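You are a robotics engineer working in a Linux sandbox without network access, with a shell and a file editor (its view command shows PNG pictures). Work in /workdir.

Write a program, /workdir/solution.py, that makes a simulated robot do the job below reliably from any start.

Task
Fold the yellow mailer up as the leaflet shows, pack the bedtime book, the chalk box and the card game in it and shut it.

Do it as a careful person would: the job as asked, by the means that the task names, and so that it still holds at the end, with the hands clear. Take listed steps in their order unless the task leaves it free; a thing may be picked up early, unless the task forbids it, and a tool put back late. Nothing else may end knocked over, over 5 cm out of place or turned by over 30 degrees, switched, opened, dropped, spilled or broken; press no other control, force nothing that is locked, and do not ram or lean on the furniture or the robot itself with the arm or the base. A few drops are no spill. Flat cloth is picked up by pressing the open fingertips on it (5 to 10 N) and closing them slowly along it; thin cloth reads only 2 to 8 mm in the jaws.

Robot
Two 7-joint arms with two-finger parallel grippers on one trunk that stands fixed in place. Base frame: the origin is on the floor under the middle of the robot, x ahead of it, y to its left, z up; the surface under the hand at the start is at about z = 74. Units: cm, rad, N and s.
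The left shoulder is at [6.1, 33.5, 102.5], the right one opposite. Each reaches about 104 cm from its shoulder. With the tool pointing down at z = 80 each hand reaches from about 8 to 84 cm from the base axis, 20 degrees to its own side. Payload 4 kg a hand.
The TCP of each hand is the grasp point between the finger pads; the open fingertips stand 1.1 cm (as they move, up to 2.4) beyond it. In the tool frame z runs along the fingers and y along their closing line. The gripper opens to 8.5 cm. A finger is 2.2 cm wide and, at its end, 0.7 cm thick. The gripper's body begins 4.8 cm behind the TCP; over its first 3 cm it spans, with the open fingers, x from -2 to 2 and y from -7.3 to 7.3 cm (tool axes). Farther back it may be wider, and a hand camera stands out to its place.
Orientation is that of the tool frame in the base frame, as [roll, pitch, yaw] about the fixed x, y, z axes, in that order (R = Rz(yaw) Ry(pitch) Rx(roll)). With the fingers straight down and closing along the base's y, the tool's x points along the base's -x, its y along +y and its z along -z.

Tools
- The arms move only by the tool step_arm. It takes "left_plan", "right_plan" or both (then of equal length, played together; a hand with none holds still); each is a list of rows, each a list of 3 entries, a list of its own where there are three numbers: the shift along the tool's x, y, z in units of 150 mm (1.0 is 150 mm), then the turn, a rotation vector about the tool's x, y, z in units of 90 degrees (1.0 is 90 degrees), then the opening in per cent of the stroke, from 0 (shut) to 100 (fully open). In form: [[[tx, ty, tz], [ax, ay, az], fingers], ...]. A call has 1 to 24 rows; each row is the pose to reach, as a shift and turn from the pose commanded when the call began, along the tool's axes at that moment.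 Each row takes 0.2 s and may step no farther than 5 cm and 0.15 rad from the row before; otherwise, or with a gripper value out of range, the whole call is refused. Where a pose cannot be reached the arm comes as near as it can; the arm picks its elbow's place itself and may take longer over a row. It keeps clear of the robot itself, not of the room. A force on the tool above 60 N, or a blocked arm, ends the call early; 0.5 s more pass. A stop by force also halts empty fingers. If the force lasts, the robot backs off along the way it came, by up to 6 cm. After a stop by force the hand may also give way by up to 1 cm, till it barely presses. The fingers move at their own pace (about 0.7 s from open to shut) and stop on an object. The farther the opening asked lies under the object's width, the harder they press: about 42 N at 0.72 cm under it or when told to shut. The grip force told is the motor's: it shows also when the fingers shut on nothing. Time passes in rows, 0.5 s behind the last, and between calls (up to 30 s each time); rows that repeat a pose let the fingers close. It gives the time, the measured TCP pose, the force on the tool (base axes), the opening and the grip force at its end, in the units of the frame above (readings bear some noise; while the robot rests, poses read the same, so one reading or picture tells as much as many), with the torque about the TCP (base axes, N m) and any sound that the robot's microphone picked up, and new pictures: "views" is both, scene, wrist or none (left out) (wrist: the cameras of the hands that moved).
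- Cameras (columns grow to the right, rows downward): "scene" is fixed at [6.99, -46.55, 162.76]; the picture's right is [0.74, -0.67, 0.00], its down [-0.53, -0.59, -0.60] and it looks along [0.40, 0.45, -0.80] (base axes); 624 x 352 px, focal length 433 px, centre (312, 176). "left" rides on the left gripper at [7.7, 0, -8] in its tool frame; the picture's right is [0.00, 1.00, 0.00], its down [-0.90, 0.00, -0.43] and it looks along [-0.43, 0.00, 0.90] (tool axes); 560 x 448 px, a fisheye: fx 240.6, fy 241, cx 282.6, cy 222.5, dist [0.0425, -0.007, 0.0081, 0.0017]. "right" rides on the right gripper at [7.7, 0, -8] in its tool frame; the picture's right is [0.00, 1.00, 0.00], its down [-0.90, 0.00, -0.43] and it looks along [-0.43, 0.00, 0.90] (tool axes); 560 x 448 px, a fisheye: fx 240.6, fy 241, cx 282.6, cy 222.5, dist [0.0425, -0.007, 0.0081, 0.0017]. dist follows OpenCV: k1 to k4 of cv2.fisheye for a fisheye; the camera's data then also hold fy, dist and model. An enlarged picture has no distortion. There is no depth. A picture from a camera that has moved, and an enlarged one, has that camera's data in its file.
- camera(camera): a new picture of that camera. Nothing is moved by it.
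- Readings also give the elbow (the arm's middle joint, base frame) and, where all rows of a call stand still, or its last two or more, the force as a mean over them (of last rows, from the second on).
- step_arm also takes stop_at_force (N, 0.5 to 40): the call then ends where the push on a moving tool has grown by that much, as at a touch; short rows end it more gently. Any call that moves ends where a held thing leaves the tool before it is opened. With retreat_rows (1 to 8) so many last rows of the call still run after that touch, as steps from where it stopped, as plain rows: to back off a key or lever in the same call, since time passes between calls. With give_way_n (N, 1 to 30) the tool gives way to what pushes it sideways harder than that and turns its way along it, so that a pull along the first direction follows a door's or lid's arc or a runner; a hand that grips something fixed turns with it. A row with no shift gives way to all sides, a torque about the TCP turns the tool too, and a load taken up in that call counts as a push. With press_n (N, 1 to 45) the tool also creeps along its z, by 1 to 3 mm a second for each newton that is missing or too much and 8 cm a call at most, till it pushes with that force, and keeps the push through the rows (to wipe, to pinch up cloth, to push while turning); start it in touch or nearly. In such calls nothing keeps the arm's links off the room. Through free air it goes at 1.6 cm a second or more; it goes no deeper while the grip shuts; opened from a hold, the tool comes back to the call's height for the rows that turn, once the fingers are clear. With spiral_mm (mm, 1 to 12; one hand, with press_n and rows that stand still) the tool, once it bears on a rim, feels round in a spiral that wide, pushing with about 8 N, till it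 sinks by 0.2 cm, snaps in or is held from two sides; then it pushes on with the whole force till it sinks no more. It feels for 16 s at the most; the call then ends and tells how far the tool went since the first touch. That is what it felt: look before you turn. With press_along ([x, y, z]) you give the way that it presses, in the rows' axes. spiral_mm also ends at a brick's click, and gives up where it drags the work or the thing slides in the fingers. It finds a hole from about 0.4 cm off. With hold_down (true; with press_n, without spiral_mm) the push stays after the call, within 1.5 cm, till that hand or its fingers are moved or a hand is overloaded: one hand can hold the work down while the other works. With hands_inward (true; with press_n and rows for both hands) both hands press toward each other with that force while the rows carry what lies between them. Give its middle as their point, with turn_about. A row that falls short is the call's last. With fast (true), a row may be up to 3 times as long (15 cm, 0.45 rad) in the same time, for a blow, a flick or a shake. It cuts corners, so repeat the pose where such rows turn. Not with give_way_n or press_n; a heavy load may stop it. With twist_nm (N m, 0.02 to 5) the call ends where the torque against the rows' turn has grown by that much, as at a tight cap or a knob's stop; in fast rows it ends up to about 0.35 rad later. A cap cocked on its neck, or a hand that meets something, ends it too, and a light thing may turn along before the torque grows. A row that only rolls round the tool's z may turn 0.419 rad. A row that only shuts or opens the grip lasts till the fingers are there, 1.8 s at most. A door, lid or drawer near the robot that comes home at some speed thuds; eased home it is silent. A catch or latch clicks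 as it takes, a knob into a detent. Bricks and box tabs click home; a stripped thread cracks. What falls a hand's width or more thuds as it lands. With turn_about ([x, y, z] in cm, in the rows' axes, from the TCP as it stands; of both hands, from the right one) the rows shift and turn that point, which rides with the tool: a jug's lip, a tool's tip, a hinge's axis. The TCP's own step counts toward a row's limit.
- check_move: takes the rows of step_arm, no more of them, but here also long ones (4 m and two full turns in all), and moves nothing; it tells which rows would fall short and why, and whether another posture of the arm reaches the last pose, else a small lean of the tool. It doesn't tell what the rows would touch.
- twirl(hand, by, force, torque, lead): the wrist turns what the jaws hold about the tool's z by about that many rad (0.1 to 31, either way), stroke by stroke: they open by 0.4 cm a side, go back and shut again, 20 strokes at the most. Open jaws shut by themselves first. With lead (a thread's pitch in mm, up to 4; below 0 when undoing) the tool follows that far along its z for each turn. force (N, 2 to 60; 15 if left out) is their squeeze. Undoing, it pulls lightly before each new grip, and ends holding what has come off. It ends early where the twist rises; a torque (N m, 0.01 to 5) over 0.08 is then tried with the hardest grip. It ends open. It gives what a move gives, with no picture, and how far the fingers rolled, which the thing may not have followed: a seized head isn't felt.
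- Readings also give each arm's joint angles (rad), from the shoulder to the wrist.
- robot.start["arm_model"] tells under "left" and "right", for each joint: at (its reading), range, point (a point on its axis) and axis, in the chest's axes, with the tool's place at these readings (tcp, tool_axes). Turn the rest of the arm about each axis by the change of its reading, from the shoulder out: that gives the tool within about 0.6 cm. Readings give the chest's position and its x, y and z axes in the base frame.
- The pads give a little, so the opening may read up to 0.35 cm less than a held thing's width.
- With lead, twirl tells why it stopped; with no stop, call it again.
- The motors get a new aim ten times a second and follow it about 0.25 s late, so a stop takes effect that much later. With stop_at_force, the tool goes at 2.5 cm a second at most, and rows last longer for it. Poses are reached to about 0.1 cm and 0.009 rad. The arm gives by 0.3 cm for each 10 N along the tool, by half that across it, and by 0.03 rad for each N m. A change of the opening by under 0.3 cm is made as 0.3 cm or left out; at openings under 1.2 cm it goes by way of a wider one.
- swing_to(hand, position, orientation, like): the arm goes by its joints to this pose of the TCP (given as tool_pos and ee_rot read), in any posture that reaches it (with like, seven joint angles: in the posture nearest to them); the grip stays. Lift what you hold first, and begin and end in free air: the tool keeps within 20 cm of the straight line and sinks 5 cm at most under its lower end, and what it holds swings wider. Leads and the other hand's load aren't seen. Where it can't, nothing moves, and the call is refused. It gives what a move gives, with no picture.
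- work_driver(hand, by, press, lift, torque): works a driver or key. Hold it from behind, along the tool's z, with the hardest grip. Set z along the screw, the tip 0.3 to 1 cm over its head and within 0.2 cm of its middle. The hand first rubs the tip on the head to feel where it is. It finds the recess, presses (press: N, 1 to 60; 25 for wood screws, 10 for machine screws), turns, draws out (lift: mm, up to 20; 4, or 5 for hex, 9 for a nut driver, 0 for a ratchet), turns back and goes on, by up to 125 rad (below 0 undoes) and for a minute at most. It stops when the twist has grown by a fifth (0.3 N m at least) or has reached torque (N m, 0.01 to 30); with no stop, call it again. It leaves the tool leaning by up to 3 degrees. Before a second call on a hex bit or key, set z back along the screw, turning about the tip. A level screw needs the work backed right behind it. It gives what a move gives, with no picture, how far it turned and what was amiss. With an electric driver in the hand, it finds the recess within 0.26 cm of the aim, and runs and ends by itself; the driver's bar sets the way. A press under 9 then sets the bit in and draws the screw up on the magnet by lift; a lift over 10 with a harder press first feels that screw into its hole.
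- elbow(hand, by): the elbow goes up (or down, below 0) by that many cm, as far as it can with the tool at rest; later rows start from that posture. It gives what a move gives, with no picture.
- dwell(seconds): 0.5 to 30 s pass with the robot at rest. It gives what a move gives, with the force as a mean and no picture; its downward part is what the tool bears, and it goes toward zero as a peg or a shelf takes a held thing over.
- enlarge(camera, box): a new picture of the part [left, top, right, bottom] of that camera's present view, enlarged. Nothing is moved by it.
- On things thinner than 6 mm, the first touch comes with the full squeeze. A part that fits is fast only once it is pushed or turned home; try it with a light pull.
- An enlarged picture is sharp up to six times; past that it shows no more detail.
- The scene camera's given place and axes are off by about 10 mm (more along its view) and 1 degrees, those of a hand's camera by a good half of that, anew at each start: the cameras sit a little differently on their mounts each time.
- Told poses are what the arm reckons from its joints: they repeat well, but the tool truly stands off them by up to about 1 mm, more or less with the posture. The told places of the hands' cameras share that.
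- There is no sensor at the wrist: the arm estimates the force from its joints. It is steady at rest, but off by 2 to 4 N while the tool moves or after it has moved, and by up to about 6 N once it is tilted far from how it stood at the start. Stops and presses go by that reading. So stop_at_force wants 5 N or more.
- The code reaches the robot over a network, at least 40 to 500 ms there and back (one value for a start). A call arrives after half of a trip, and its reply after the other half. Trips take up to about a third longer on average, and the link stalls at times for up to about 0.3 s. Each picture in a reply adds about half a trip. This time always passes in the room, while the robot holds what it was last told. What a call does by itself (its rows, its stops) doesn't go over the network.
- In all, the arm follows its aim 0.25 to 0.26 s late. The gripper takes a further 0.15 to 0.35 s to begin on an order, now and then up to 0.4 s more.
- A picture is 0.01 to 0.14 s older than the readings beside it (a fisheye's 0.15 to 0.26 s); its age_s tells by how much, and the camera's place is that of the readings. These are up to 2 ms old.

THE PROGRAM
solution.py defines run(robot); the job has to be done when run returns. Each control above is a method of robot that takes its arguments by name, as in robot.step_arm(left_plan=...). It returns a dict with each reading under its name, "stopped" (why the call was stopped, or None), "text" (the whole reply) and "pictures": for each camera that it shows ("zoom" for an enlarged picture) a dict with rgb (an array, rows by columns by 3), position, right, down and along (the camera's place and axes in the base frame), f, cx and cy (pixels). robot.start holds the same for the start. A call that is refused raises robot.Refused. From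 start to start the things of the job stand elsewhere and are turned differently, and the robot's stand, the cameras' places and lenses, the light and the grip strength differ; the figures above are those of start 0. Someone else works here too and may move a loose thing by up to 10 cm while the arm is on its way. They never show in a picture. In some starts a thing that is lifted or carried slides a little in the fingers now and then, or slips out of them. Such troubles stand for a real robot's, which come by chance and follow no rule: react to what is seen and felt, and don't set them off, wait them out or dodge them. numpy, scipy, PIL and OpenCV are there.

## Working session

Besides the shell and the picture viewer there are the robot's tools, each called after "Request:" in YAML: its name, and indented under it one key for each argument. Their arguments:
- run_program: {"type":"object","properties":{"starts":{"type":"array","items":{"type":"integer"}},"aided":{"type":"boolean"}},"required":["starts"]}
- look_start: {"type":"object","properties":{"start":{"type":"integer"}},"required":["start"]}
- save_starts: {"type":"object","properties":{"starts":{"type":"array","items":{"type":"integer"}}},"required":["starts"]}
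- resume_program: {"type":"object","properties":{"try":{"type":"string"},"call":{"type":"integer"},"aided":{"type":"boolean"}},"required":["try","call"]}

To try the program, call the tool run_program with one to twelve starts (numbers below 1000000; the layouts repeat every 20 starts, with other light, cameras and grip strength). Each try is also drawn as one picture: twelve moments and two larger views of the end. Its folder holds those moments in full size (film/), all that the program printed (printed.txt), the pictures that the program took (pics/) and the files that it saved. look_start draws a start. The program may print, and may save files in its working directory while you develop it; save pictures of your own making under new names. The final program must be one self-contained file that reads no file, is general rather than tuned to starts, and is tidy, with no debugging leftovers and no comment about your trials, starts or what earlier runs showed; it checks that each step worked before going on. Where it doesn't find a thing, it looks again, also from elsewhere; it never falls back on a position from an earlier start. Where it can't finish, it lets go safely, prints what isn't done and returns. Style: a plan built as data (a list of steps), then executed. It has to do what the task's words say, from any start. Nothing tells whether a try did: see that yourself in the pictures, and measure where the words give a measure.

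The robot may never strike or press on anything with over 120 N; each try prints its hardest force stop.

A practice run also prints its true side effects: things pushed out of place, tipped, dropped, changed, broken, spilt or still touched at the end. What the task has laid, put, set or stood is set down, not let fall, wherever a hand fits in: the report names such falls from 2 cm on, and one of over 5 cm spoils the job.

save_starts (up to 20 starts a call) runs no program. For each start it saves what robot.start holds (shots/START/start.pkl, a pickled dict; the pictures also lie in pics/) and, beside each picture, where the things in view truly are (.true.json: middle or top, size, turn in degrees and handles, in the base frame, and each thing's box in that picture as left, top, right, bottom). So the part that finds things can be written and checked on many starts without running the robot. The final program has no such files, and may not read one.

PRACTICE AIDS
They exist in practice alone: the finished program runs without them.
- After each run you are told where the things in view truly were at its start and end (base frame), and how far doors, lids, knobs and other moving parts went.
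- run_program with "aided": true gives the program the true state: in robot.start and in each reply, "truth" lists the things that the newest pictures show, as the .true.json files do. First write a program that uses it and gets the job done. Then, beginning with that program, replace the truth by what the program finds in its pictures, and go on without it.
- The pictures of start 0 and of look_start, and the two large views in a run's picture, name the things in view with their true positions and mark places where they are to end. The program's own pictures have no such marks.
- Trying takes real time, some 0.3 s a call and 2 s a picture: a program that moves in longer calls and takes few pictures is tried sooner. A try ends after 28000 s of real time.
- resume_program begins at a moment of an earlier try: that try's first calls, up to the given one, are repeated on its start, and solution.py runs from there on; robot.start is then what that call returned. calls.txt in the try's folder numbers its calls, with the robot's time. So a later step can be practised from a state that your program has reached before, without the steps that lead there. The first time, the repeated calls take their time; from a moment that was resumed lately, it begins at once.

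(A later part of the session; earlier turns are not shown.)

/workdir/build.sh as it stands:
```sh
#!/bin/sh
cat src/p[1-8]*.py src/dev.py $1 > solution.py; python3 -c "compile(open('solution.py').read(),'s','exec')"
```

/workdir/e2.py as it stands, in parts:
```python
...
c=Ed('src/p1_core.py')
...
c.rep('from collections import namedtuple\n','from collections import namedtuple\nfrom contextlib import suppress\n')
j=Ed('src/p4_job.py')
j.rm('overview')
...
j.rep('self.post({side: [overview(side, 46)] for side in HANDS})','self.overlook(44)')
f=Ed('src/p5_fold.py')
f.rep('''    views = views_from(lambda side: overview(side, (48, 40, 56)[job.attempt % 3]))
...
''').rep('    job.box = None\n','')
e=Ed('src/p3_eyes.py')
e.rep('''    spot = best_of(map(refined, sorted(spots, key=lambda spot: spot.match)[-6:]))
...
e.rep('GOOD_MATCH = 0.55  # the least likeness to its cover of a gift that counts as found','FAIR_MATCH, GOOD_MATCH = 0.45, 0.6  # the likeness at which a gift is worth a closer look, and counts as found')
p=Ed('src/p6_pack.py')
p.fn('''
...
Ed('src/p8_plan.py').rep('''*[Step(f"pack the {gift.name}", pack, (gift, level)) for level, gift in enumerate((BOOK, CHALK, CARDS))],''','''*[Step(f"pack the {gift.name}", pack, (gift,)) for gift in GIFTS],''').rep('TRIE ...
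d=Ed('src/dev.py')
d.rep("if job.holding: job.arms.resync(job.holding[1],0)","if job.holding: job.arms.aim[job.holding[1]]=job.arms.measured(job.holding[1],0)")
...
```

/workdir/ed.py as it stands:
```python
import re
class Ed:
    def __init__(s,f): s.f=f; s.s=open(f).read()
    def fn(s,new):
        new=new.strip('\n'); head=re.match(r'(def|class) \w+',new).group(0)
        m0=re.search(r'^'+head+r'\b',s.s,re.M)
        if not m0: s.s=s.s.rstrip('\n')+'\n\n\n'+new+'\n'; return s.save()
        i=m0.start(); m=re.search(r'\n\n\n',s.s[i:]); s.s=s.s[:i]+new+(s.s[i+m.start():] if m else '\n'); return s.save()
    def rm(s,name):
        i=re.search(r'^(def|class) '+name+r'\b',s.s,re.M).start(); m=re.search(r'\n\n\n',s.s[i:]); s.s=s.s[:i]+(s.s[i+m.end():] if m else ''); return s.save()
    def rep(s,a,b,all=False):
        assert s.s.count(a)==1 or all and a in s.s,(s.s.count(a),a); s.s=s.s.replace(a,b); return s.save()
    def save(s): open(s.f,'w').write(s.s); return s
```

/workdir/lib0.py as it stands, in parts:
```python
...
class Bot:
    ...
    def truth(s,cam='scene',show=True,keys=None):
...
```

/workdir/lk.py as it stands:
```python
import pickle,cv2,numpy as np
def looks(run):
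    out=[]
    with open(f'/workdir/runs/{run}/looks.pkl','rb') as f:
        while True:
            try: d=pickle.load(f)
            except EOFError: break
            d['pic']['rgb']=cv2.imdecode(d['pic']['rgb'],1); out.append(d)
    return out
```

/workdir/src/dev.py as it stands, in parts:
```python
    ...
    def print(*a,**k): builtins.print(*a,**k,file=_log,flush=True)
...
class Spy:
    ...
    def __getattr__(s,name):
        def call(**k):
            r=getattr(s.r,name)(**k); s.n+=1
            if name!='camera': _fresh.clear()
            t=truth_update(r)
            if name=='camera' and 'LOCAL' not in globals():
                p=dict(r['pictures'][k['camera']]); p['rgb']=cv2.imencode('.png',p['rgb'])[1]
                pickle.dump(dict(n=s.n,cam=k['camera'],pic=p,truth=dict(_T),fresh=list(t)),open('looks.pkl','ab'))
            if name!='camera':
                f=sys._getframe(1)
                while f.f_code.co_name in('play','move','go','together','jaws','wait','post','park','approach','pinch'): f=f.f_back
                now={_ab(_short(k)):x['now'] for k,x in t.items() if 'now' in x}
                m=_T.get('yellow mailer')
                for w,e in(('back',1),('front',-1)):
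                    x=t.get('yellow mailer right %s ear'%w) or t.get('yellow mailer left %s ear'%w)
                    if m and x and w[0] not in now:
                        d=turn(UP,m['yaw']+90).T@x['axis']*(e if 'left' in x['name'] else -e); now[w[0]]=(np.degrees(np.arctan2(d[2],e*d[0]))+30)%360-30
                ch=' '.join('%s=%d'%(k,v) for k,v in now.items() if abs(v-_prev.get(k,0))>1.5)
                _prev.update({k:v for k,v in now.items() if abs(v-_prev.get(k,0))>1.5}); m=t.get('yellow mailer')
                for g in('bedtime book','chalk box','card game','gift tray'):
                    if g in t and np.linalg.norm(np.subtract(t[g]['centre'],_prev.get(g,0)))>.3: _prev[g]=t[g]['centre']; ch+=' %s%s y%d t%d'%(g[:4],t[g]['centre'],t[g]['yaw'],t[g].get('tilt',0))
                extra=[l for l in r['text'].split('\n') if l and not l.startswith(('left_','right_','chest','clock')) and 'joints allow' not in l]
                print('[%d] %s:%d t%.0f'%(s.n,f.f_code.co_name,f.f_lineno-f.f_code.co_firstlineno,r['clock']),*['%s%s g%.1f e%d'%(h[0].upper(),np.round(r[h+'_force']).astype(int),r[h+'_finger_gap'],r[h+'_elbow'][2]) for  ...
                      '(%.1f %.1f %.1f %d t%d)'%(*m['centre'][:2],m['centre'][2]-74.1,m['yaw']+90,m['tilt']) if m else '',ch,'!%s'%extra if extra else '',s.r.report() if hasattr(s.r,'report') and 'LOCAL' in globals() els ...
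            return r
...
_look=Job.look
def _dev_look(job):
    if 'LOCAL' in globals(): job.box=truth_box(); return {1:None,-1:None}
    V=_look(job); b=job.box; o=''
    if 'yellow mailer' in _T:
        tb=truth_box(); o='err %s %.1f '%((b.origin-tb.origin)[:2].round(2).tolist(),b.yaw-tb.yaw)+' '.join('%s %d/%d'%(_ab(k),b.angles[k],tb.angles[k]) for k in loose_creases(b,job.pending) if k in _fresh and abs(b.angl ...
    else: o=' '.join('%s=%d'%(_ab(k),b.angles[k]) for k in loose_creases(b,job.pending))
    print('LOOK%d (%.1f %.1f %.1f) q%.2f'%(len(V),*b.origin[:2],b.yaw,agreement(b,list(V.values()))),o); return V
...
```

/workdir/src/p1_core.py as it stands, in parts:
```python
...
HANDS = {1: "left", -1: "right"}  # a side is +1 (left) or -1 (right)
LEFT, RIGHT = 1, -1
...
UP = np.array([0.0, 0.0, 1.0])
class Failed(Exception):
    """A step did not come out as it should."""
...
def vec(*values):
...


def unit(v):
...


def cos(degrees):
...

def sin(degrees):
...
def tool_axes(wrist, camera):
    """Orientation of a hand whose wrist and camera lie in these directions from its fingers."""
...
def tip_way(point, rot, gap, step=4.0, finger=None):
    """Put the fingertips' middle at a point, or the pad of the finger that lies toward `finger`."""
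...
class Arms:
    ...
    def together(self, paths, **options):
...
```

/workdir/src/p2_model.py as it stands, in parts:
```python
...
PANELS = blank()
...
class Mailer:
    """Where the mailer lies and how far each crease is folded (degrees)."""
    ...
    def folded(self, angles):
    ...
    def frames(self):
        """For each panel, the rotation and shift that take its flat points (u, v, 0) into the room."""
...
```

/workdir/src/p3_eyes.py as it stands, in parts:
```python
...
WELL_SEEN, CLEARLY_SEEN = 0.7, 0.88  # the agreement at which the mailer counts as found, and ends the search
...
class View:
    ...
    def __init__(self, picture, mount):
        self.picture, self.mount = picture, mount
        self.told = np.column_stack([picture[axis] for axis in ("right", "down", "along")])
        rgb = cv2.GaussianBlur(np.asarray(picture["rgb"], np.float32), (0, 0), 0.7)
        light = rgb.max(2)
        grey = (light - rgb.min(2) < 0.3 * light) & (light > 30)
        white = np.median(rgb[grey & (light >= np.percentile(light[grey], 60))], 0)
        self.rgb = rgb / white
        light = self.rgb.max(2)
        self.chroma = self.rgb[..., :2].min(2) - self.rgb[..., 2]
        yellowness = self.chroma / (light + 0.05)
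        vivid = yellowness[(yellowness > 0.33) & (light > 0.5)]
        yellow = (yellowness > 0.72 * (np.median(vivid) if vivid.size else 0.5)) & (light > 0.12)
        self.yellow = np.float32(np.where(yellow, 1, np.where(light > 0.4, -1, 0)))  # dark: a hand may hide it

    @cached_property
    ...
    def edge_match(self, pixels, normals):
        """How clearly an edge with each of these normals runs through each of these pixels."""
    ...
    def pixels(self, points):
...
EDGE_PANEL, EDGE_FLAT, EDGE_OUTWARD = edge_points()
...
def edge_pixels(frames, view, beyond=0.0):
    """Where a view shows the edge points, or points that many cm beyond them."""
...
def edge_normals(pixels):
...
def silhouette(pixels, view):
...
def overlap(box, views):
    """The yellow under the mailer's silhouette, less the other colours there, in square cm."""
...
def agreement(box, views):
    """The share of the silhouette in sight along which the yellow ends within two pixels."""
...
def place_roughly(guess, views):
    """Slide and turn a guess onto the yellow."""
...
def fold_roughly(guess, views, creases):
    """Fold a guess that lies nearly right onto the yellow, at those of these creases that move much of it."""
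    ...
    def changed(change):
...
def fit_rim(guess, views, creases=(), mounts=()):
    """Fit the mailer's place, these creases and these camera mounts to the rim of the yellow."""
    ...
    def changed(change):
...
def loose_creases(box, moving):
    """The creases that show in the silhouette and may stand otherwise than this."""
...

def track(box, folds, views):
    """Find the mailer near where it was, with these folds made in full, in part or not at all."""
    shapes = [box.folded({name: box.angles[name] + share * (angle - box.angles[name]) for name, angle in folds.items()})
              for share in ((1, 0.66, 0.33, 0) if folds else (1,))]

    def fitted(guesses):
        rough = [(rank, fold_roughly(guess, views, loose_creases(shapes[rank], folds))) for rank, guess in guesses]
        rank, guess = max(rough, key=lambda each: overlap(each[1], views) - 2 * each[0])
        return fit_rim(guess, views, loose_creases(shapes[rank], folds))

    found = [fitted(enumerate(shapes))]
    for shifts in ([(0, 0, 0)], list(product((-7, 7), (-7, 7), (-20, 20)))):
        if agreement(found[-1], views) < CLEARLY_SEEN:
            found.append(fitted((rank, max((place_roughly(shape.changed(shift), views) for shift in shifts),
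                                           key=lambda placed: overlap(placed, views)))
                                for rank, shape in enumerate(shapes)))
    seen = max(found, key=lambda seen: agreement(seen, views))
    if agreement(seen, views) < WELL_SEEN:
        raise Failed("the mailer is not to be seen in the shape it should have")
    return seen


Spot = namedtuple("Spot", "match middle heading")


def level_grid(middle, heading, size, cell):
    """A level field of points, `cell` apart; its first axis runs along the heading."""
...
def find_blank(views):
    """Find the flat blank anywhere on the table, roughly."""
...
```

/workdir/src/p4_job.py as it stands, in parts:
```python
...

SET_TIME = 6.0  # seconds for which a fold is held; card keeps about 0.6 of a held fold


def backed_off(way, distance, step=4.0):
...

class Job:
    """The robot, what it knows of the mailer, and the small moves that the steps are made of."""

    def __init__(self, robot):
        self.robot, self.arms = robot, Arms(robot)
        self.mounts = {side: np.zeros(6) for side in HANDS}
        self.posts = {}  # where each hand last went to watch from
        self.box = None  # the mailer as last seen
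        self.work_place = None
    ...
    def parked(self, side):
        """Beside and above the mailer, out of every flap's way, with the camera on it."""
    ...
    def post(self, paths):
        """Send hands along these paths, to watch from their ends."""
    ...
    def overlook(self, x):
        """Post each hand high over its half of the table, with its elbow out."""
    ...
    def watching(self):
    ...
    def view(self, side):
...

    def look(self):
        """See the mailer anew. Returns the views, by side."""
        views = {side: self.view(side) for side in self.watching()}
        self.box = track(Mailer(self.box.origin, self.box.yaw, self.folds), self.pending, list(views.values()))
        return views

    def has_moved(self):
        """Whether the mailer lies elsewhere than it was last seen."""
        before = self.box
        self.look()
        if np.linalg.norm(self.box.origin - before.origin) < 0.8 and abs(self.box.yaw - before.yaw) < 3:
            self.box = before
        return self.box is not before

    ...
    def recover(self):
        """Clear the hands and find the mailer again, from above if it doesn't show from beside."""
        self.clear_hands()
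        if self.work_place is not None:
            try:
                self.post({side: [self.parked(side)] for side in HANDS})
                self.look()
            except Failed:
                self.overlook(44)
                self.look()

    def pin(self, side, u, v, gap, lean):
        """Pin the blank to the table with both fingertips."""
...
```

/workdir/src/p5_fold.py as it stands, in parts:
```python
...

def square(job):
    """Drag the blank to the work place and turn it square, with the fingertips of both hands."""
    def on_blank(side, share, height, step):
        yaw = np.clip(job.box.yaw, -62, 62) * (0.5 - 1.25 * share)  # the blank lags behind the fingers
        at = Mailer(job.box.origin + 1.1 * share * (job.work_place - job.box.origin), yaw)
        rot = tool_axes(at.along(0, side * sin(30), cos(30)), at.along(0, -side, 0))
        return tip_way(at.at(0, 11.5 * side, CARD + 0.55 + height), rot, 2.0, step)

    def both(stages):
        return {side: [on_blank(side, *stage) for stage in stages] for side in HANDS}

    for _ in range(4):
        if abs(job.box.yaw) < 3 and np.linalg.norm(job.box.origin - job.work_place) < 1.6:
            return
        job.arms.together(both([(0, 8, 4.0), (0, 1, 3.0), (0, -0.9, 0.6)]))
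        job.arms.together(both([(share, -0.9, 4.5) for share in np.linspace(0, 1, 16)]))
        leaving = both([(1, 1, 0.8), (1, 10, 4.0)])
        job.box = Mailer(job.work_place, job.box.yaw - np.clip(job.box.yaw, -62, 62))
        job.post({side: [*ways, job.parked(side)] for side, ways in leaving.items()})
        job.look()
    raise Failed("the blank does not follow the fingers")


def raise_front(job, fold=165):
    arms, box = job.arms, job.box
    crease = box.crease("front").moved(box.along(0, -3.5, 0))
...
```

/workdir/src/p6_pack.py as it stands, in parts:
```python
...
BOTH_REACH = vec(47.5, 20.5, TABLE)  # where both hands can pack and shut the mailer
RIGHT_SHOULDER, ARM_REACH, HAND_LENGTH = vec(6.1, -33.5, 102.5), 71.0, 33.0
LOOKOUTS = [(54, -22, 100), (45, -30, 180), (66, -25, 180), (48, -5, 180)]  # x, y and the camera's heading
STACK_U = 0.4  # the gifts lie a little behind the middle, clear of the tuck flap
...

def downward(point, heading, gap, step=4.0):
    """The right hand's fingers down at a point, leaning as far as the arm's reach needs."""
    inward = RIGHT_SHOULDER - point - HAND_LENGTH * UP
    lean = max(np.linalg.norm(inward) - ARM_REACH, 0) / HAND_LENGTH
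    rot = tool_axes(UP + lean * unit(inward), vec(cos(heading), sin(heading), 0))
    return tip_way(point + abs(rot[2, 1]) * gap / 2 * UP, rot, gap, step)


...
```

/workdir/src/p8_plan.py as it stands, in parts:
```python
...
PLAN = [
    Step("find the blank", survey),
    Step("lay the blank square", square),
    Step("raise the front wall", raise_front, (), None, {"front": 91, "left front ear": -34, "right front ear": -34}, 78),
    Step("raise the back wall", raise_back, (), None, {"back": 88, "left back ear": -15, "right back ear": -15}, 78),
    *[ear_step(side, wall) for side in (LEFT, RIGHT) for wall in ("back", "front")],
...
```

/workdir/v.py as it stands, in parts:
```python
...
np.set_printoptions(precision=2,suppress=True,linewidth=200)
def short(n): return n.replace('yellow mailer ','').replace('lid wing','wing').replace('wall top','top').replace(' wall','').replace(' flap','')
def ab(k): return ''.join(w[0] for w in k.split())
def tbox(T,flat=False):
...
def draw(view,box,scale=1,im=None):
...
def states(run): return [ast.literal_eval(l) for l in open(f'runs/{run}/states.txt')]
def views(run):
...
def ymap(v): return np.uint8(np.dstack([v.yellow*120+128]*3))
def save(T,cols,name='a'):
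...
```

```bash
cd /workdir && cat > w1.py <<'E'
from v import *
T=[]
for a in sys.argv[1:]:
    run,ns=a.split(':'); ns=list(map(int,ns.split(',')))
    for n,k,V,t,f in views(run):
        for v in V:
            if v.n in ns: b=tbox(t); T+=[v.picture['rgb'][20:330,80:480],draw(v,b,1,ymap(v))[20:330,80:480]]
save(T,4)
E
python3 w1.py 042_start19:236,237 042_start16:82 042_start17:102 042_start7:147; grep -h -A1 "square:14" runs/04[12]*/log.txt | grep "square:1[45]" | cut -c1-100 | awk 'NR<=12 || NR>60'
```

```text
[12] square:14 t16 L[-3  2 17] g2.0 e118 R[-3 -3 14] g2.0 e129 (51.1 26.1 0.0 -43 t0)   
[13] square:15 t20 L[10  4 18] g2.1 e129 R[-3 -4 12] g2.0 e115 (48.8 28.5 0.0 -2 t0)   
[12] square:14 t13 L[ 0  1 22] g2.0 e130 R[-6 -4 17] g2.0 e132 (41.3 15.1 0.0 -35 t0)   
[13] square:15 t17 L[10  0 24] g2.1 e130 R[-4 -4 16] g2.1 e118 (42.7 18.6 0.0 -3 t0)   
[43] square:14 t58 L[-4  2 18] g2.1 e126 R[-2  2  0] g2.0 e116 (55.3 3.3 0.1 33 t0)   
[44] square:15 t62 L[-1 -2  4] g2.0 e116 R[-5 -1  6] g2.0 e121 (53.9 11.6 0.0 13 t0)  !['stops so fa
[53] square:14 t79 L[-1  1  0] g2.0 e128 R[0 1 1] g2.0 e119 (53.9 11.7 0.1 13 t0)  !['right hand out
[61] square:14 t93 L[-1  2  0] g2.0 e134 R[-1  2  1] g2.0 e119 (53.9 11.7 0.1 13 t0)  !['right hand 
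[12] square:14 t14 L[ 0  0 16] g3.0 e127 R[-4 -2 17] g2.1 e124 (49.5 21.2 0.0 27 t0)   
[13] square:15 t18 L[-3 -4 20] g2.0 e121 R[ 3 -4 12] g2.1 e130 (47.1 27.4 0.0 3 t0)   
[14] square:14 t34 L[-2  1 19] g2.1 e129 R[-2 -1 17] g2.0 e121 (55.3 3.3 0.0 33 t0)   
[15] square:15 t38 L[-5 -6 19] g2.0 e121 R[ 3 -5 14] g2.1 e131 (52.8 15.3 0.0 1 t0)   
[19] square:14 t25 L[-1  0 22] g2.1 e128 R[-3 -7 17] g2.0 e125 (49.3 26.6 0.0 4 t0)   
[20] square:15 t29 L[ 1 -5 22] g2.0 e127 R[ 4 -5  9] g2.0 e126 (49.1 26.8 0.0 2 t0)   
[14] square:14 t18 L[-4  2 18] g2.1 e128 R[-4 -3 17] g2.1 e126 (52.5 11.3 0.0 5 t0)   
[15] square:15 t22 L[-3 -4 16] g2.0 e126 R[  1 -11  15] g2.1 e127 (52.5 15.7 0.0 1 t0)   
[14] square:14 t14 L[-3  2 16] g2.0 e128 R[-3 -4 14] g2.1 e127 (47.4 17.8 0.0 -1 t0)   
[15] square:15 t18 L[ 0 -6 16] g2.0 e128 R[ 1 -8 12] g2.0 e127 (46.7 24.8 0.0 1 t0)   
```

View /workdir/pics/a.png

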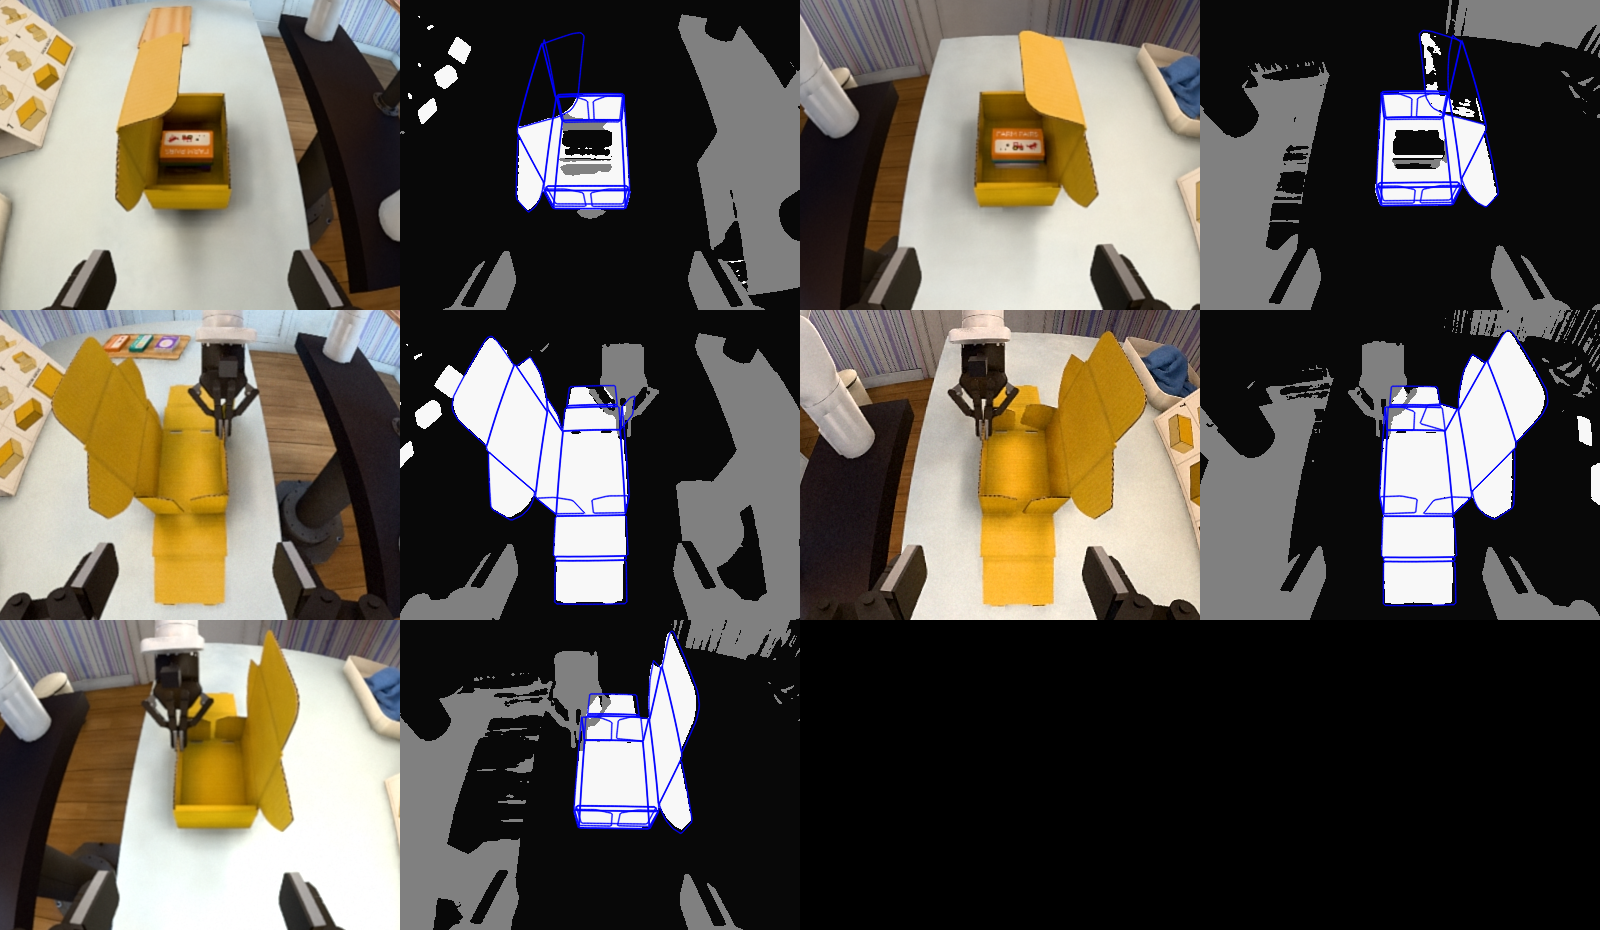

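```bash
cd /workdir && cat > y1.py <<'E'
from v import *
import os
T=[]; H=[]
for run in sorted(glob.glob('runs/04[12]*')):
    run=os.path.basename(run)
    if run=='041_start16': continue
    A=np.zeros((100,140,3)); B=np.zeros((100,140,3))
    for n,k,V,t,f in views(run)[3::2]:
        if k in(12,13,14) or 'yellow mailer' not in t: continue
        for v in V:
            b=tbox(t); m=silhouette(edge_pixels(b.frames(),v),v); ins=cv2.erode(m,np.ones((13,13)))>0; out=(cv2.dilate(m,np.ones((41,41)))==0)&(cv2.dilate(m,np.ones((161,161)))>0)
            h,s,l=cv2.split(cv2.cvtColor(v.rgb,cv2.COLOR_RGB2HSV)); y=v.chroma/(l+.05)
            tr=np.zeros_like(m)
            if 'gift tray' in t:
                x=t['gift tray']; cv2.fillConvexPoly(tr,cv2.convexHull(np.int32(v.pixels(level_grid(vec(*x['centre']),x['yaw'],(15,29),1)).reshape(-1,2))),1)
            tr=(tr>0)&(cv2.dilate(m,np.ones((41,41)))==0)
            for c,mm in((0,tr),(1,ins),(2,out&~tr)):
                A[...,c]+=np.histogram2d(y[mm],l[mm],(100,140),((0,1),(0,1.4)))[0]
                mm=mm&(l>.6); B[...,c]+=np.histogram2d(s[mm],h[mm],(100,140),((0,1),(0,70)))[0]
    for X,L in((A,T),(B,H)):
        im=np.uint8(np.clip(np.log1p(X)*45,0,255)); im[::10,::2]=90; im[::2,::20]=90; L.append(cv2.resize(im[::-1],None,fx=2,fy=2,interpolation=0))
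save(T+[0*T[0]]+H,6)
E
python3 y1.py
```

```text
(no output)
```

View /workdir/pics/a.png

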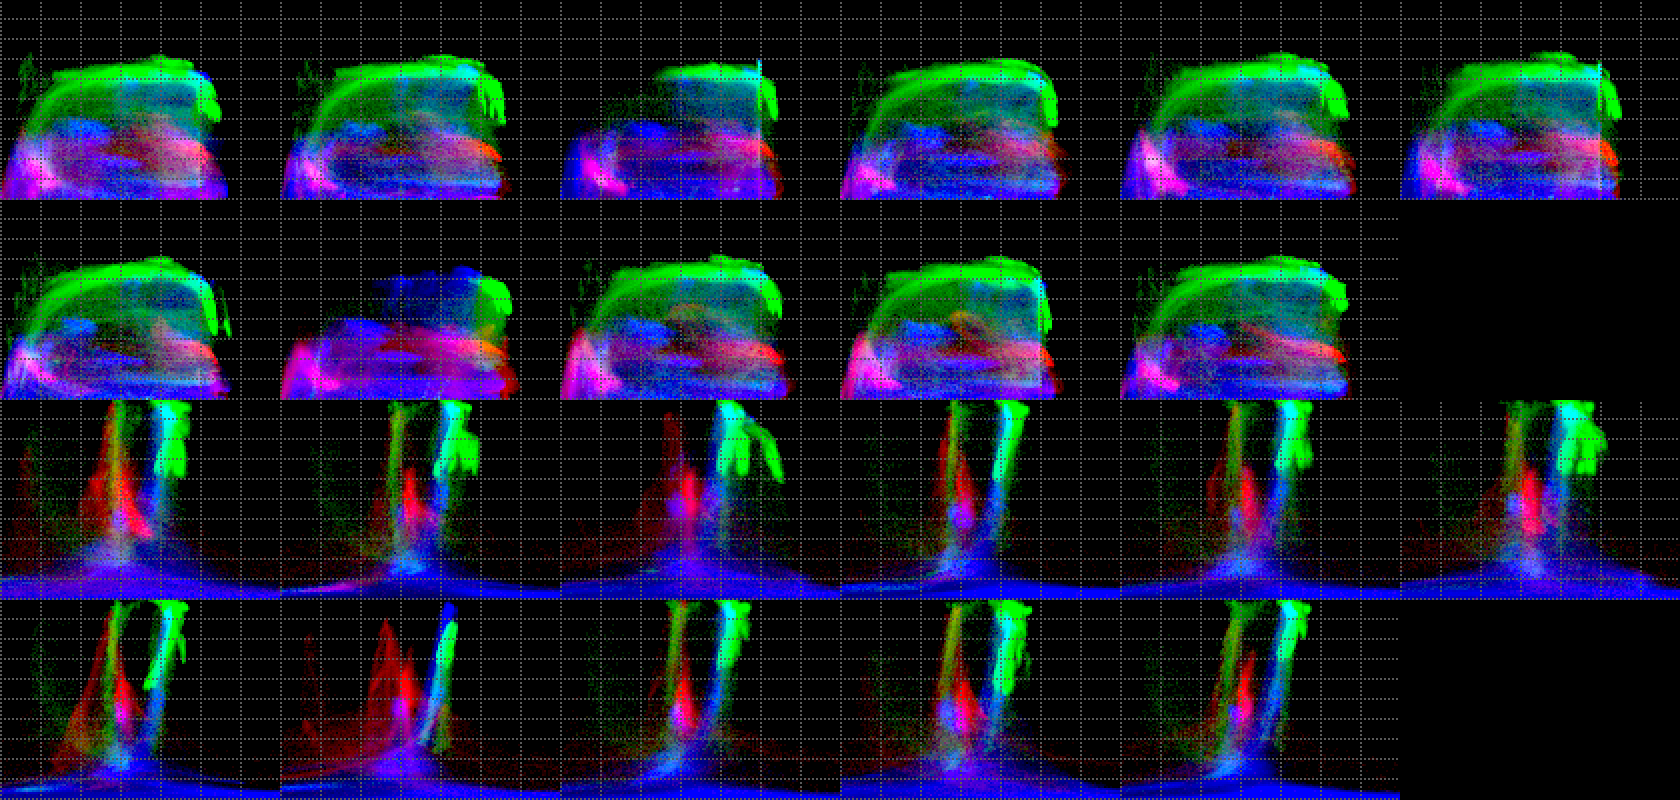

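```bash
cd /workdir && python3 - <<'E'
from ed import Ed
e=Ed('src/p3_eyes.py')
e.rep('''        yellow = (yellowness > 0.72 * (np.median(vivid) if vivid.size else 0.5)) & (light > 0.12)
        self.yellow = np.float32(np.where(yellow, 1, np.where(light > 0.4, -1, 0)))  # dark: a hand may hide it
''','''        share = np.interp(light, (0.85, 1.05), (0.72, 0.45))  # bright light bleaches the card
        least = np.maximum(share * (np.median(vivid) if vivid.size else 0.6), 0.31)
        yellow = (yellowness > least) & (light > 0.12)
        other = (yellowness < 0.65 * least) & (light > 0.4)  # what is dark may be a hand that hides the card
        self.yellow = np.float32(yellow) - other
''')
E
cat c3.py; cat > f1.py <<'E'
from v import *
import os
def curve(box,view,name):
    panel = PANELS[name]
    free = (EDGE_PANEL == list(PANELS).index(name)) & ((EDGE_FLAT[:, :2] - panel.hinge) @ panel.out > 1.5)
    def match(angle):
        pixels = edge_pixels(box.folded({name: angle}).frames(), view)
        return np.maximum(view.edge_match(pixels[free], edge_normals(pixels)[free]), 0).mean()
    return np.array([match(a) for a in range(-40,125)])
def one(run):
    run=os.path.basename(run); G=views(run); S={s[0]:s for s in states(run)}; o=run[2:]
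    for k in(4,5,6,7,16,17):
        if k+1 not in S: continue
        st=PLAN[k]; name=list(st.folds)[0]; cam=HANDS[st.args[0]]; folds={}
        for s in PLAN[:k]: folds.update(s.folds)
        L=[(g,v) for g in G for v in g[2] if v.cam==cam and g[1] in(k-1,k)]
        pos=[x for x in L if x[0][1]==k and tbox(x[0][3]).angles[name]>60][:1]; neg=[x for x in L if tbox(x[0][3]).angles[name]<20][-1:]
        for tag,X in(('+',pos),('-',neg)):
            for g,v in X:
                b=track(Mailer(S[k][3],S[k][4],folds),st.folds,[v]); c=curve(b,v,name); i=108+c[108:].argmax(); j=c[:95].argmax()
                o+=' %s%d:%2d/%2d'%(tag,i-40,100*c[i],100*c[j])
        o+=' |'
    return o
from multiprocessing import Pool
for o in Pool(2).map(one,[r for r in sorted(glob.glob('runs/'+sys.argv[1]+'*')) if '041_start16' not in r]): print(o)
E
python3 f1.py '04[12]'
```

```text
from v import *
import v as M
M.WELL_SEEN=0.7
off=np.array(eval(sys.argv[1])); E=[]
for run in sys.argv[2:]:
    for n,k,V,T,fresh in views(run):
        tb=tbox(T); V=[v for v in V if abs(v.picture['position'][2]-113)<1.5 and abs(v.picture['along'][0])<.15 and np.linalg.norm((v.picture['position']-tb.origin)[:2])<30]
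        if k<1 or not V: continue
        F={}
        for s in PLAN[:k]: F.update(s.folds)
        t=time.time(); sg=np.random.RandomState(n).choice([-1,1],3)
        try: b=track(Mailer(tb.origin,tb.yaw,F).changed(off*sg),PLAN[k].folds,V)
        except Failed: print(run,n,k,len(V),'LOST'); continue
        e=np.r_[(b.origin-tb.origin)[:2],b.yaw-tb.yaw]; q=agreement(b,V); E.append([*abs(e),1-q,time.time()-t])
        bad=' '.join('%s %d/%d'%(ab(c),b.angles[c],tb.angles[c]) for c in loose_creases(b,PLAN[k].folds) if c in fresh and abs(b.angles[c]-tb.angles[c])>(25 if 'ear' in c or 'wing' in c else 5))
        if 'yellow mailer' in fresh and (abs(e[:2]).max()>.3 or abs(e[2])>1.3) or q<.85 or bad: print(run,n,k,len(V),e,'q%.2f'%q,bad)
print(len(E),np.percentile(E,[50,90,100],axis=0).tolist().__repr__()[:0],np.percentile(E,[50,90,100],axis=0))
1_start11 +83:59/17 -80: 8/57 | +92:34/22 -95:11/39 | +84:49/18 -84: 8/76 | +87:31/21 -89:11/50 | +94:77/28 -68:33/86 | +94:74/42 -68:31/82 |
1_start13 +82:55/15 -95: 6/50 | +89:37/22 -90: 7/37 | +84:43/19 -83: 9/79 | +91:25/19 -90:11/47 | +95:80/32 -68:33/85 | +93:70/35 -68:35/83 |
1_start18 +79:47/16 -88: 6/59 | +87:38/18 -90: 7/35 |
2_start16 +82:53/14 -96: 8/55 | +91:26/32 -89: 8/35 | +84:45/18 -90:12/76 | +90:36/26 -96:12/57 | +94:76/35 -68:34/86 | +95:70/32 -68:32/85 |
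2_start17 +81:59/16 -81: 6/56 | +90:35/21 -91: 9/38 | +84:36/19 -83: 9/76 | +95:18/20 -90:12/58 | +94:76/25 -68:32/85 | +95:66/41 -68:35/82 |
2_start18 +82:56/17 -97: 6/56 | +91:31/14 -89:10/37 | +83:39/20 -83:10/74 | +93:22/17 -89:10/47 | +94:79/35 -68:34/82 | +94:74/42 -68:31/81 |
2_start19 +82:48/18 -82: 6/54 | +91:47/21 -96: 8/41 | +82:40/21 -82: 8/79 | +93:21/19 -96: 8/46 |
2_start2
2_start5 +82:57/15 -96: 5/49 | +90:34/23 -90: 8/37 | +83:49/18 -84: 9/74 | +90:30/21 -96:11/59 | +95:80/33 -68:28/84 | +97:70/34 -70:34/81 |
2_start7 +84:51/20 -96: 7/54 | +88:34/23 -96: 8/31 | +84:36/17 -86: 7/66 | +88:31/18 -88: 6/39 | +95:80/29 -69:34/86 | +95:71/30 -68:32/82 |
2_start9 +79:41/16 -92: 3/53 | +92:33/20 -88: 6/27 | +85:46/19 -83:10/77 | +93:20/19 -96:10/54 | +96:77/30 -68:33/80 | +95:70/34 -68:32/81 |
```

```bash
cd /workdir && python3 - <<'E'
from ed import Ed
e=Ed('src/p3_eyes.py')
e.rep('''        return np.maximum(view.edge_match(pixels[free], edge_normals(pixels)[free]), 0).mean()
''','''        faintness = 1.8 if angle > 65 else 1  # against card, an edge shows less than against the table
        return faintness * np.maximum(view.edge_match(pixels[free], edge_normals(pixels)[free]), 0).mean()
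''')
e.fn('''
def track(box, folds, views):
    """Find the mailer near where it was, with these folds made in full, in part or not at all."""
    shapes = [box.folded({name: box.angles[name] + share * (angle - box.angles[name]) for name, angle in folds.items()})
              for share in ((1, 0.66, 0.33, 0) if folds else (1,))]
    creases = [loose_creases(shape, folds) for shape in shapes]

    def placed(shape, shifts):
        return max((place_roughly(shape.changed(shift), views) for shift in shifts),
                   key=lambda guess: overlap(guess, views), default=shape)

    best, seen = 0.0, None
    for shifts in ([], [(0, 0, 0)], list(product((-7, 7), (-7, 7), (-20, 20)))):
        rough = [fold_roughly(placed(shape, shifts), views, loose) for shape, loose in zip(shapes, creases)]
        likeliest = np.argmax([overlap(guess, views) - 2 * rank for rank, guess in enumerate(rough)])
        for rank in sorted({0, likeliest}):
            fit = fit_rim(rough[rank], views, creases[rank])
            if (share := agreement(fit, views)) > best:
                best, seen = share, fit
        if best > CLEARLY_SEEN:
            break
    if best < WELL_SEEN:
        raise Failed("the mailer is not to be seen in the shape it should have")
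    return seen
''')
p=Ed('src/p6_pack.py'); p.rm('downward')
p.rep('RIGHT_SHOULDER, ARM_REACH, HAND_LENGTH = vec(6.1, -33.5, 102.5), 71.0, 33.0\n','').rep('downward(','downward(RIGHT, ',all=True)
j=Ed('src/p4_job.py')
j.rep('''of a held fold
''','''of a held fold
SHOULDER, ARM_REACH, HAND_LENGTH = vec(6.1, 33.5, 102.5), 71.0, 33.0
''')
j.rep('''class Job:''','''def downward(side, point, heading, gap, step=4.0):
    """The fingers down at a point, with the camera toward `heading`, leaning as far as the arm's reach needs."""
    inward = SHOULDER * (1, side, 1) - point - HAND_LENGTH * UP
    lean = max(np.linalg.norm(inward) - ARM_REACH, 0) / HAND_LENGTH
    rot = tool_axes(UP + lean * unit(inward), vec(cos(heading), sin(heading), 0))
    return tip_way(point + abs(rot[2, 1]) * gap / 2 * UP, rot, gap, step)


class Job:''')
Ed('src/p5_fold.py').fn('''
def square(job):
    """Slide the blank square to the work place, with the shut fingers in two opposite corners of its outline."""
    def cornered(side, share, clear, height, step):
        at = Mailer(box.origin + share * (goal.origin - box.origin), box.yaw + share * (goal.yaw - box.yaw))
        corner = at.at(np.copysign(7.0 + clear, side * box.yaw), side * (16.25 + clear), height)
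        return downward(side, corner, at.yaw - 90 * side, 0, step)

    def both(*stages):
        return {side: [cornered(side, *stage) for stage in stages] for side in HANDS}

    for _ in range(4):
        box, goal = job.box, Mailer(job.work_place, job.box.yaw - np.clip(job.box.yaw, -75, 75))
        if abs(box.yaw) < 3 and np.linalg.norm(box.origin - goal.origin) < 1.2:
            return
        job.arms.together(both((0, 1.5, 10, 4.0)))
        if job.has_moved(HANDS):
            continue
        job.arms.together(both((0, 1.5, 1, 3.0), (0, 1.5, -0.15, 0.4), (0, 0.2, -0.15, 0.5)))
        job.arms.together(both(*[(share, 0.2, -0.15, 1.5) for share in np.linspace(0, 1, 20)]))
        job.box = goal
        job.post({side: [*ways, job.parked(side)] for side, ways in both((1, 1, 0.3, 0.5), (1, 1, 10, 4.0)).items()})
        job.look()
    raise Failed("the blank does not follow the fingers")
''')
j.rep('''    def look(self):
        """See the mailer anew. Returns the views, by side."""
        views = {side: self.view(side) for side in self.watching()}''','''    def look(self, sides=()):
        """See the mailer anew, from these hands or those that watch. Returns the views, by side."""
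        views = {side: self.view(side) for side in sides or self.watching()}''')
j.rep('def has_moved(self):','def has_moved(self, sides=()):').rep('''        before = self.box
        self.look()''','''        before = self.box
        self.look(sides)''')
Ed('src/dev.py').rep('def _dev_look(job):','def _dev_look(job,*a):').rep('V=_look(job)','V=_look(job,*a)')
E
python3 - <<'E'
from v import *; from tr import truth
print([(s,*tbox(truth(s)).origin[:2].round().astype(int).tolist(),int(tbox(truth(s)).yaw)) for s in range(20)])
E
(python3 c3.py "(.3,.3,1)" 042_start19 042_start7 042_start17 041_start11 > /tmp/a.txt &  python3 c3.py "(.3,.3,1)" 042_start16 042_start18 042_start5 042_start9 >/tmp/b.txt; wait); cat /tmp/a.txt /tmp/b.txt
```

```text
[(0, 43, 10, 10), (1, 44, 12, -29), (2, 55, 21, 36), (3, 44, 18, 11), (4, 50, 13, 61), (5, 51, 21, 35), (6, 40, 16, -1), (7, 52, 11, 5), (8, 51, 14, -23), (9, 47, 18, -1), (10, 44, 7, -8), (11, 51, 26, -43), (12, 48, 20, -14), (13, 41, 15, -35), (14, 43, 14, -49), (15, 39, 12, 10), (16, 55, 3, 33), (17, 42, 24, 62), (18, 50, 21, 27), (19, 45, 13, 58)]
042_start19 102 7 1 [-0.41  0.07  0.85] q0.94 
042_start19 110 8 1 [-0.3   0.02  0.87] q0.94 
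042_start19 127 10 2 [-0.03 -0.04 -0.31] q0.98 li 24/0 lt -18/0
042_start7 170 10 2 [-0.11  0.02  0.23] q0.97 li 30/0 lt -23/0
042_start17 142 10 2 [-0.05  0.02  0.39] q0.98 li 13/0 lt -8/0
041_start11 66 3 1 [ 0.   -0.23  0.19] q0.96 l -5/0
041_start11 174 10 2 [ 0.   -0.16 -0.03] q0.98 li 17/0 lt -17/0
206  [[0.07 0.08 0.23 0.04 0.34]
 [0.15 0.19 0.57 0.06 0.5 ]
 [0.41 0.24 0.89 0.08 0.97]]
042_start16 141 10 2 [ 0.04  0.12 -0.44] q0.98 li 28/0 lt -20/0
042_start18 127 10 2 [-0.03  0.07  0.33] q0.98 li 33/0 lt -23/0
042_start18 250 16 1 [ 0.01 -0.35  0.29] q0.96 
042_start5 106 7 1 [-0.3   0.11 -0.39] q0.94 
042_start5 131 10 2 [-0.05 -0.01  0.07] q0.98 li 48/0 lt -39/0
042_start9 123 9 1 [0.1  0.33 0.26] q0.93 
042_start9 126 10 2 [0.06 0.07 0.17] q0.98 li 12/0 lt -7/0
189  [[0.05 0.05 0.26 0.04 0.34]
 [0.12 0.11 0.49 0.07 0.49]
 [0.3  0.35 0.76 0.09 0.72]]
```

```bash
cd /workdir && python3 - <<'E'
from ed import Ed
j=Ed('src/p4_job.py')
j.rep('''                self.overlook(44)
''','''                self.overlook(44)
                if not self.folds:
                    self.box = find_blank([self.view(side) for side in HANDS])
''')
E
./build.sh
```

```text
(no output)
```

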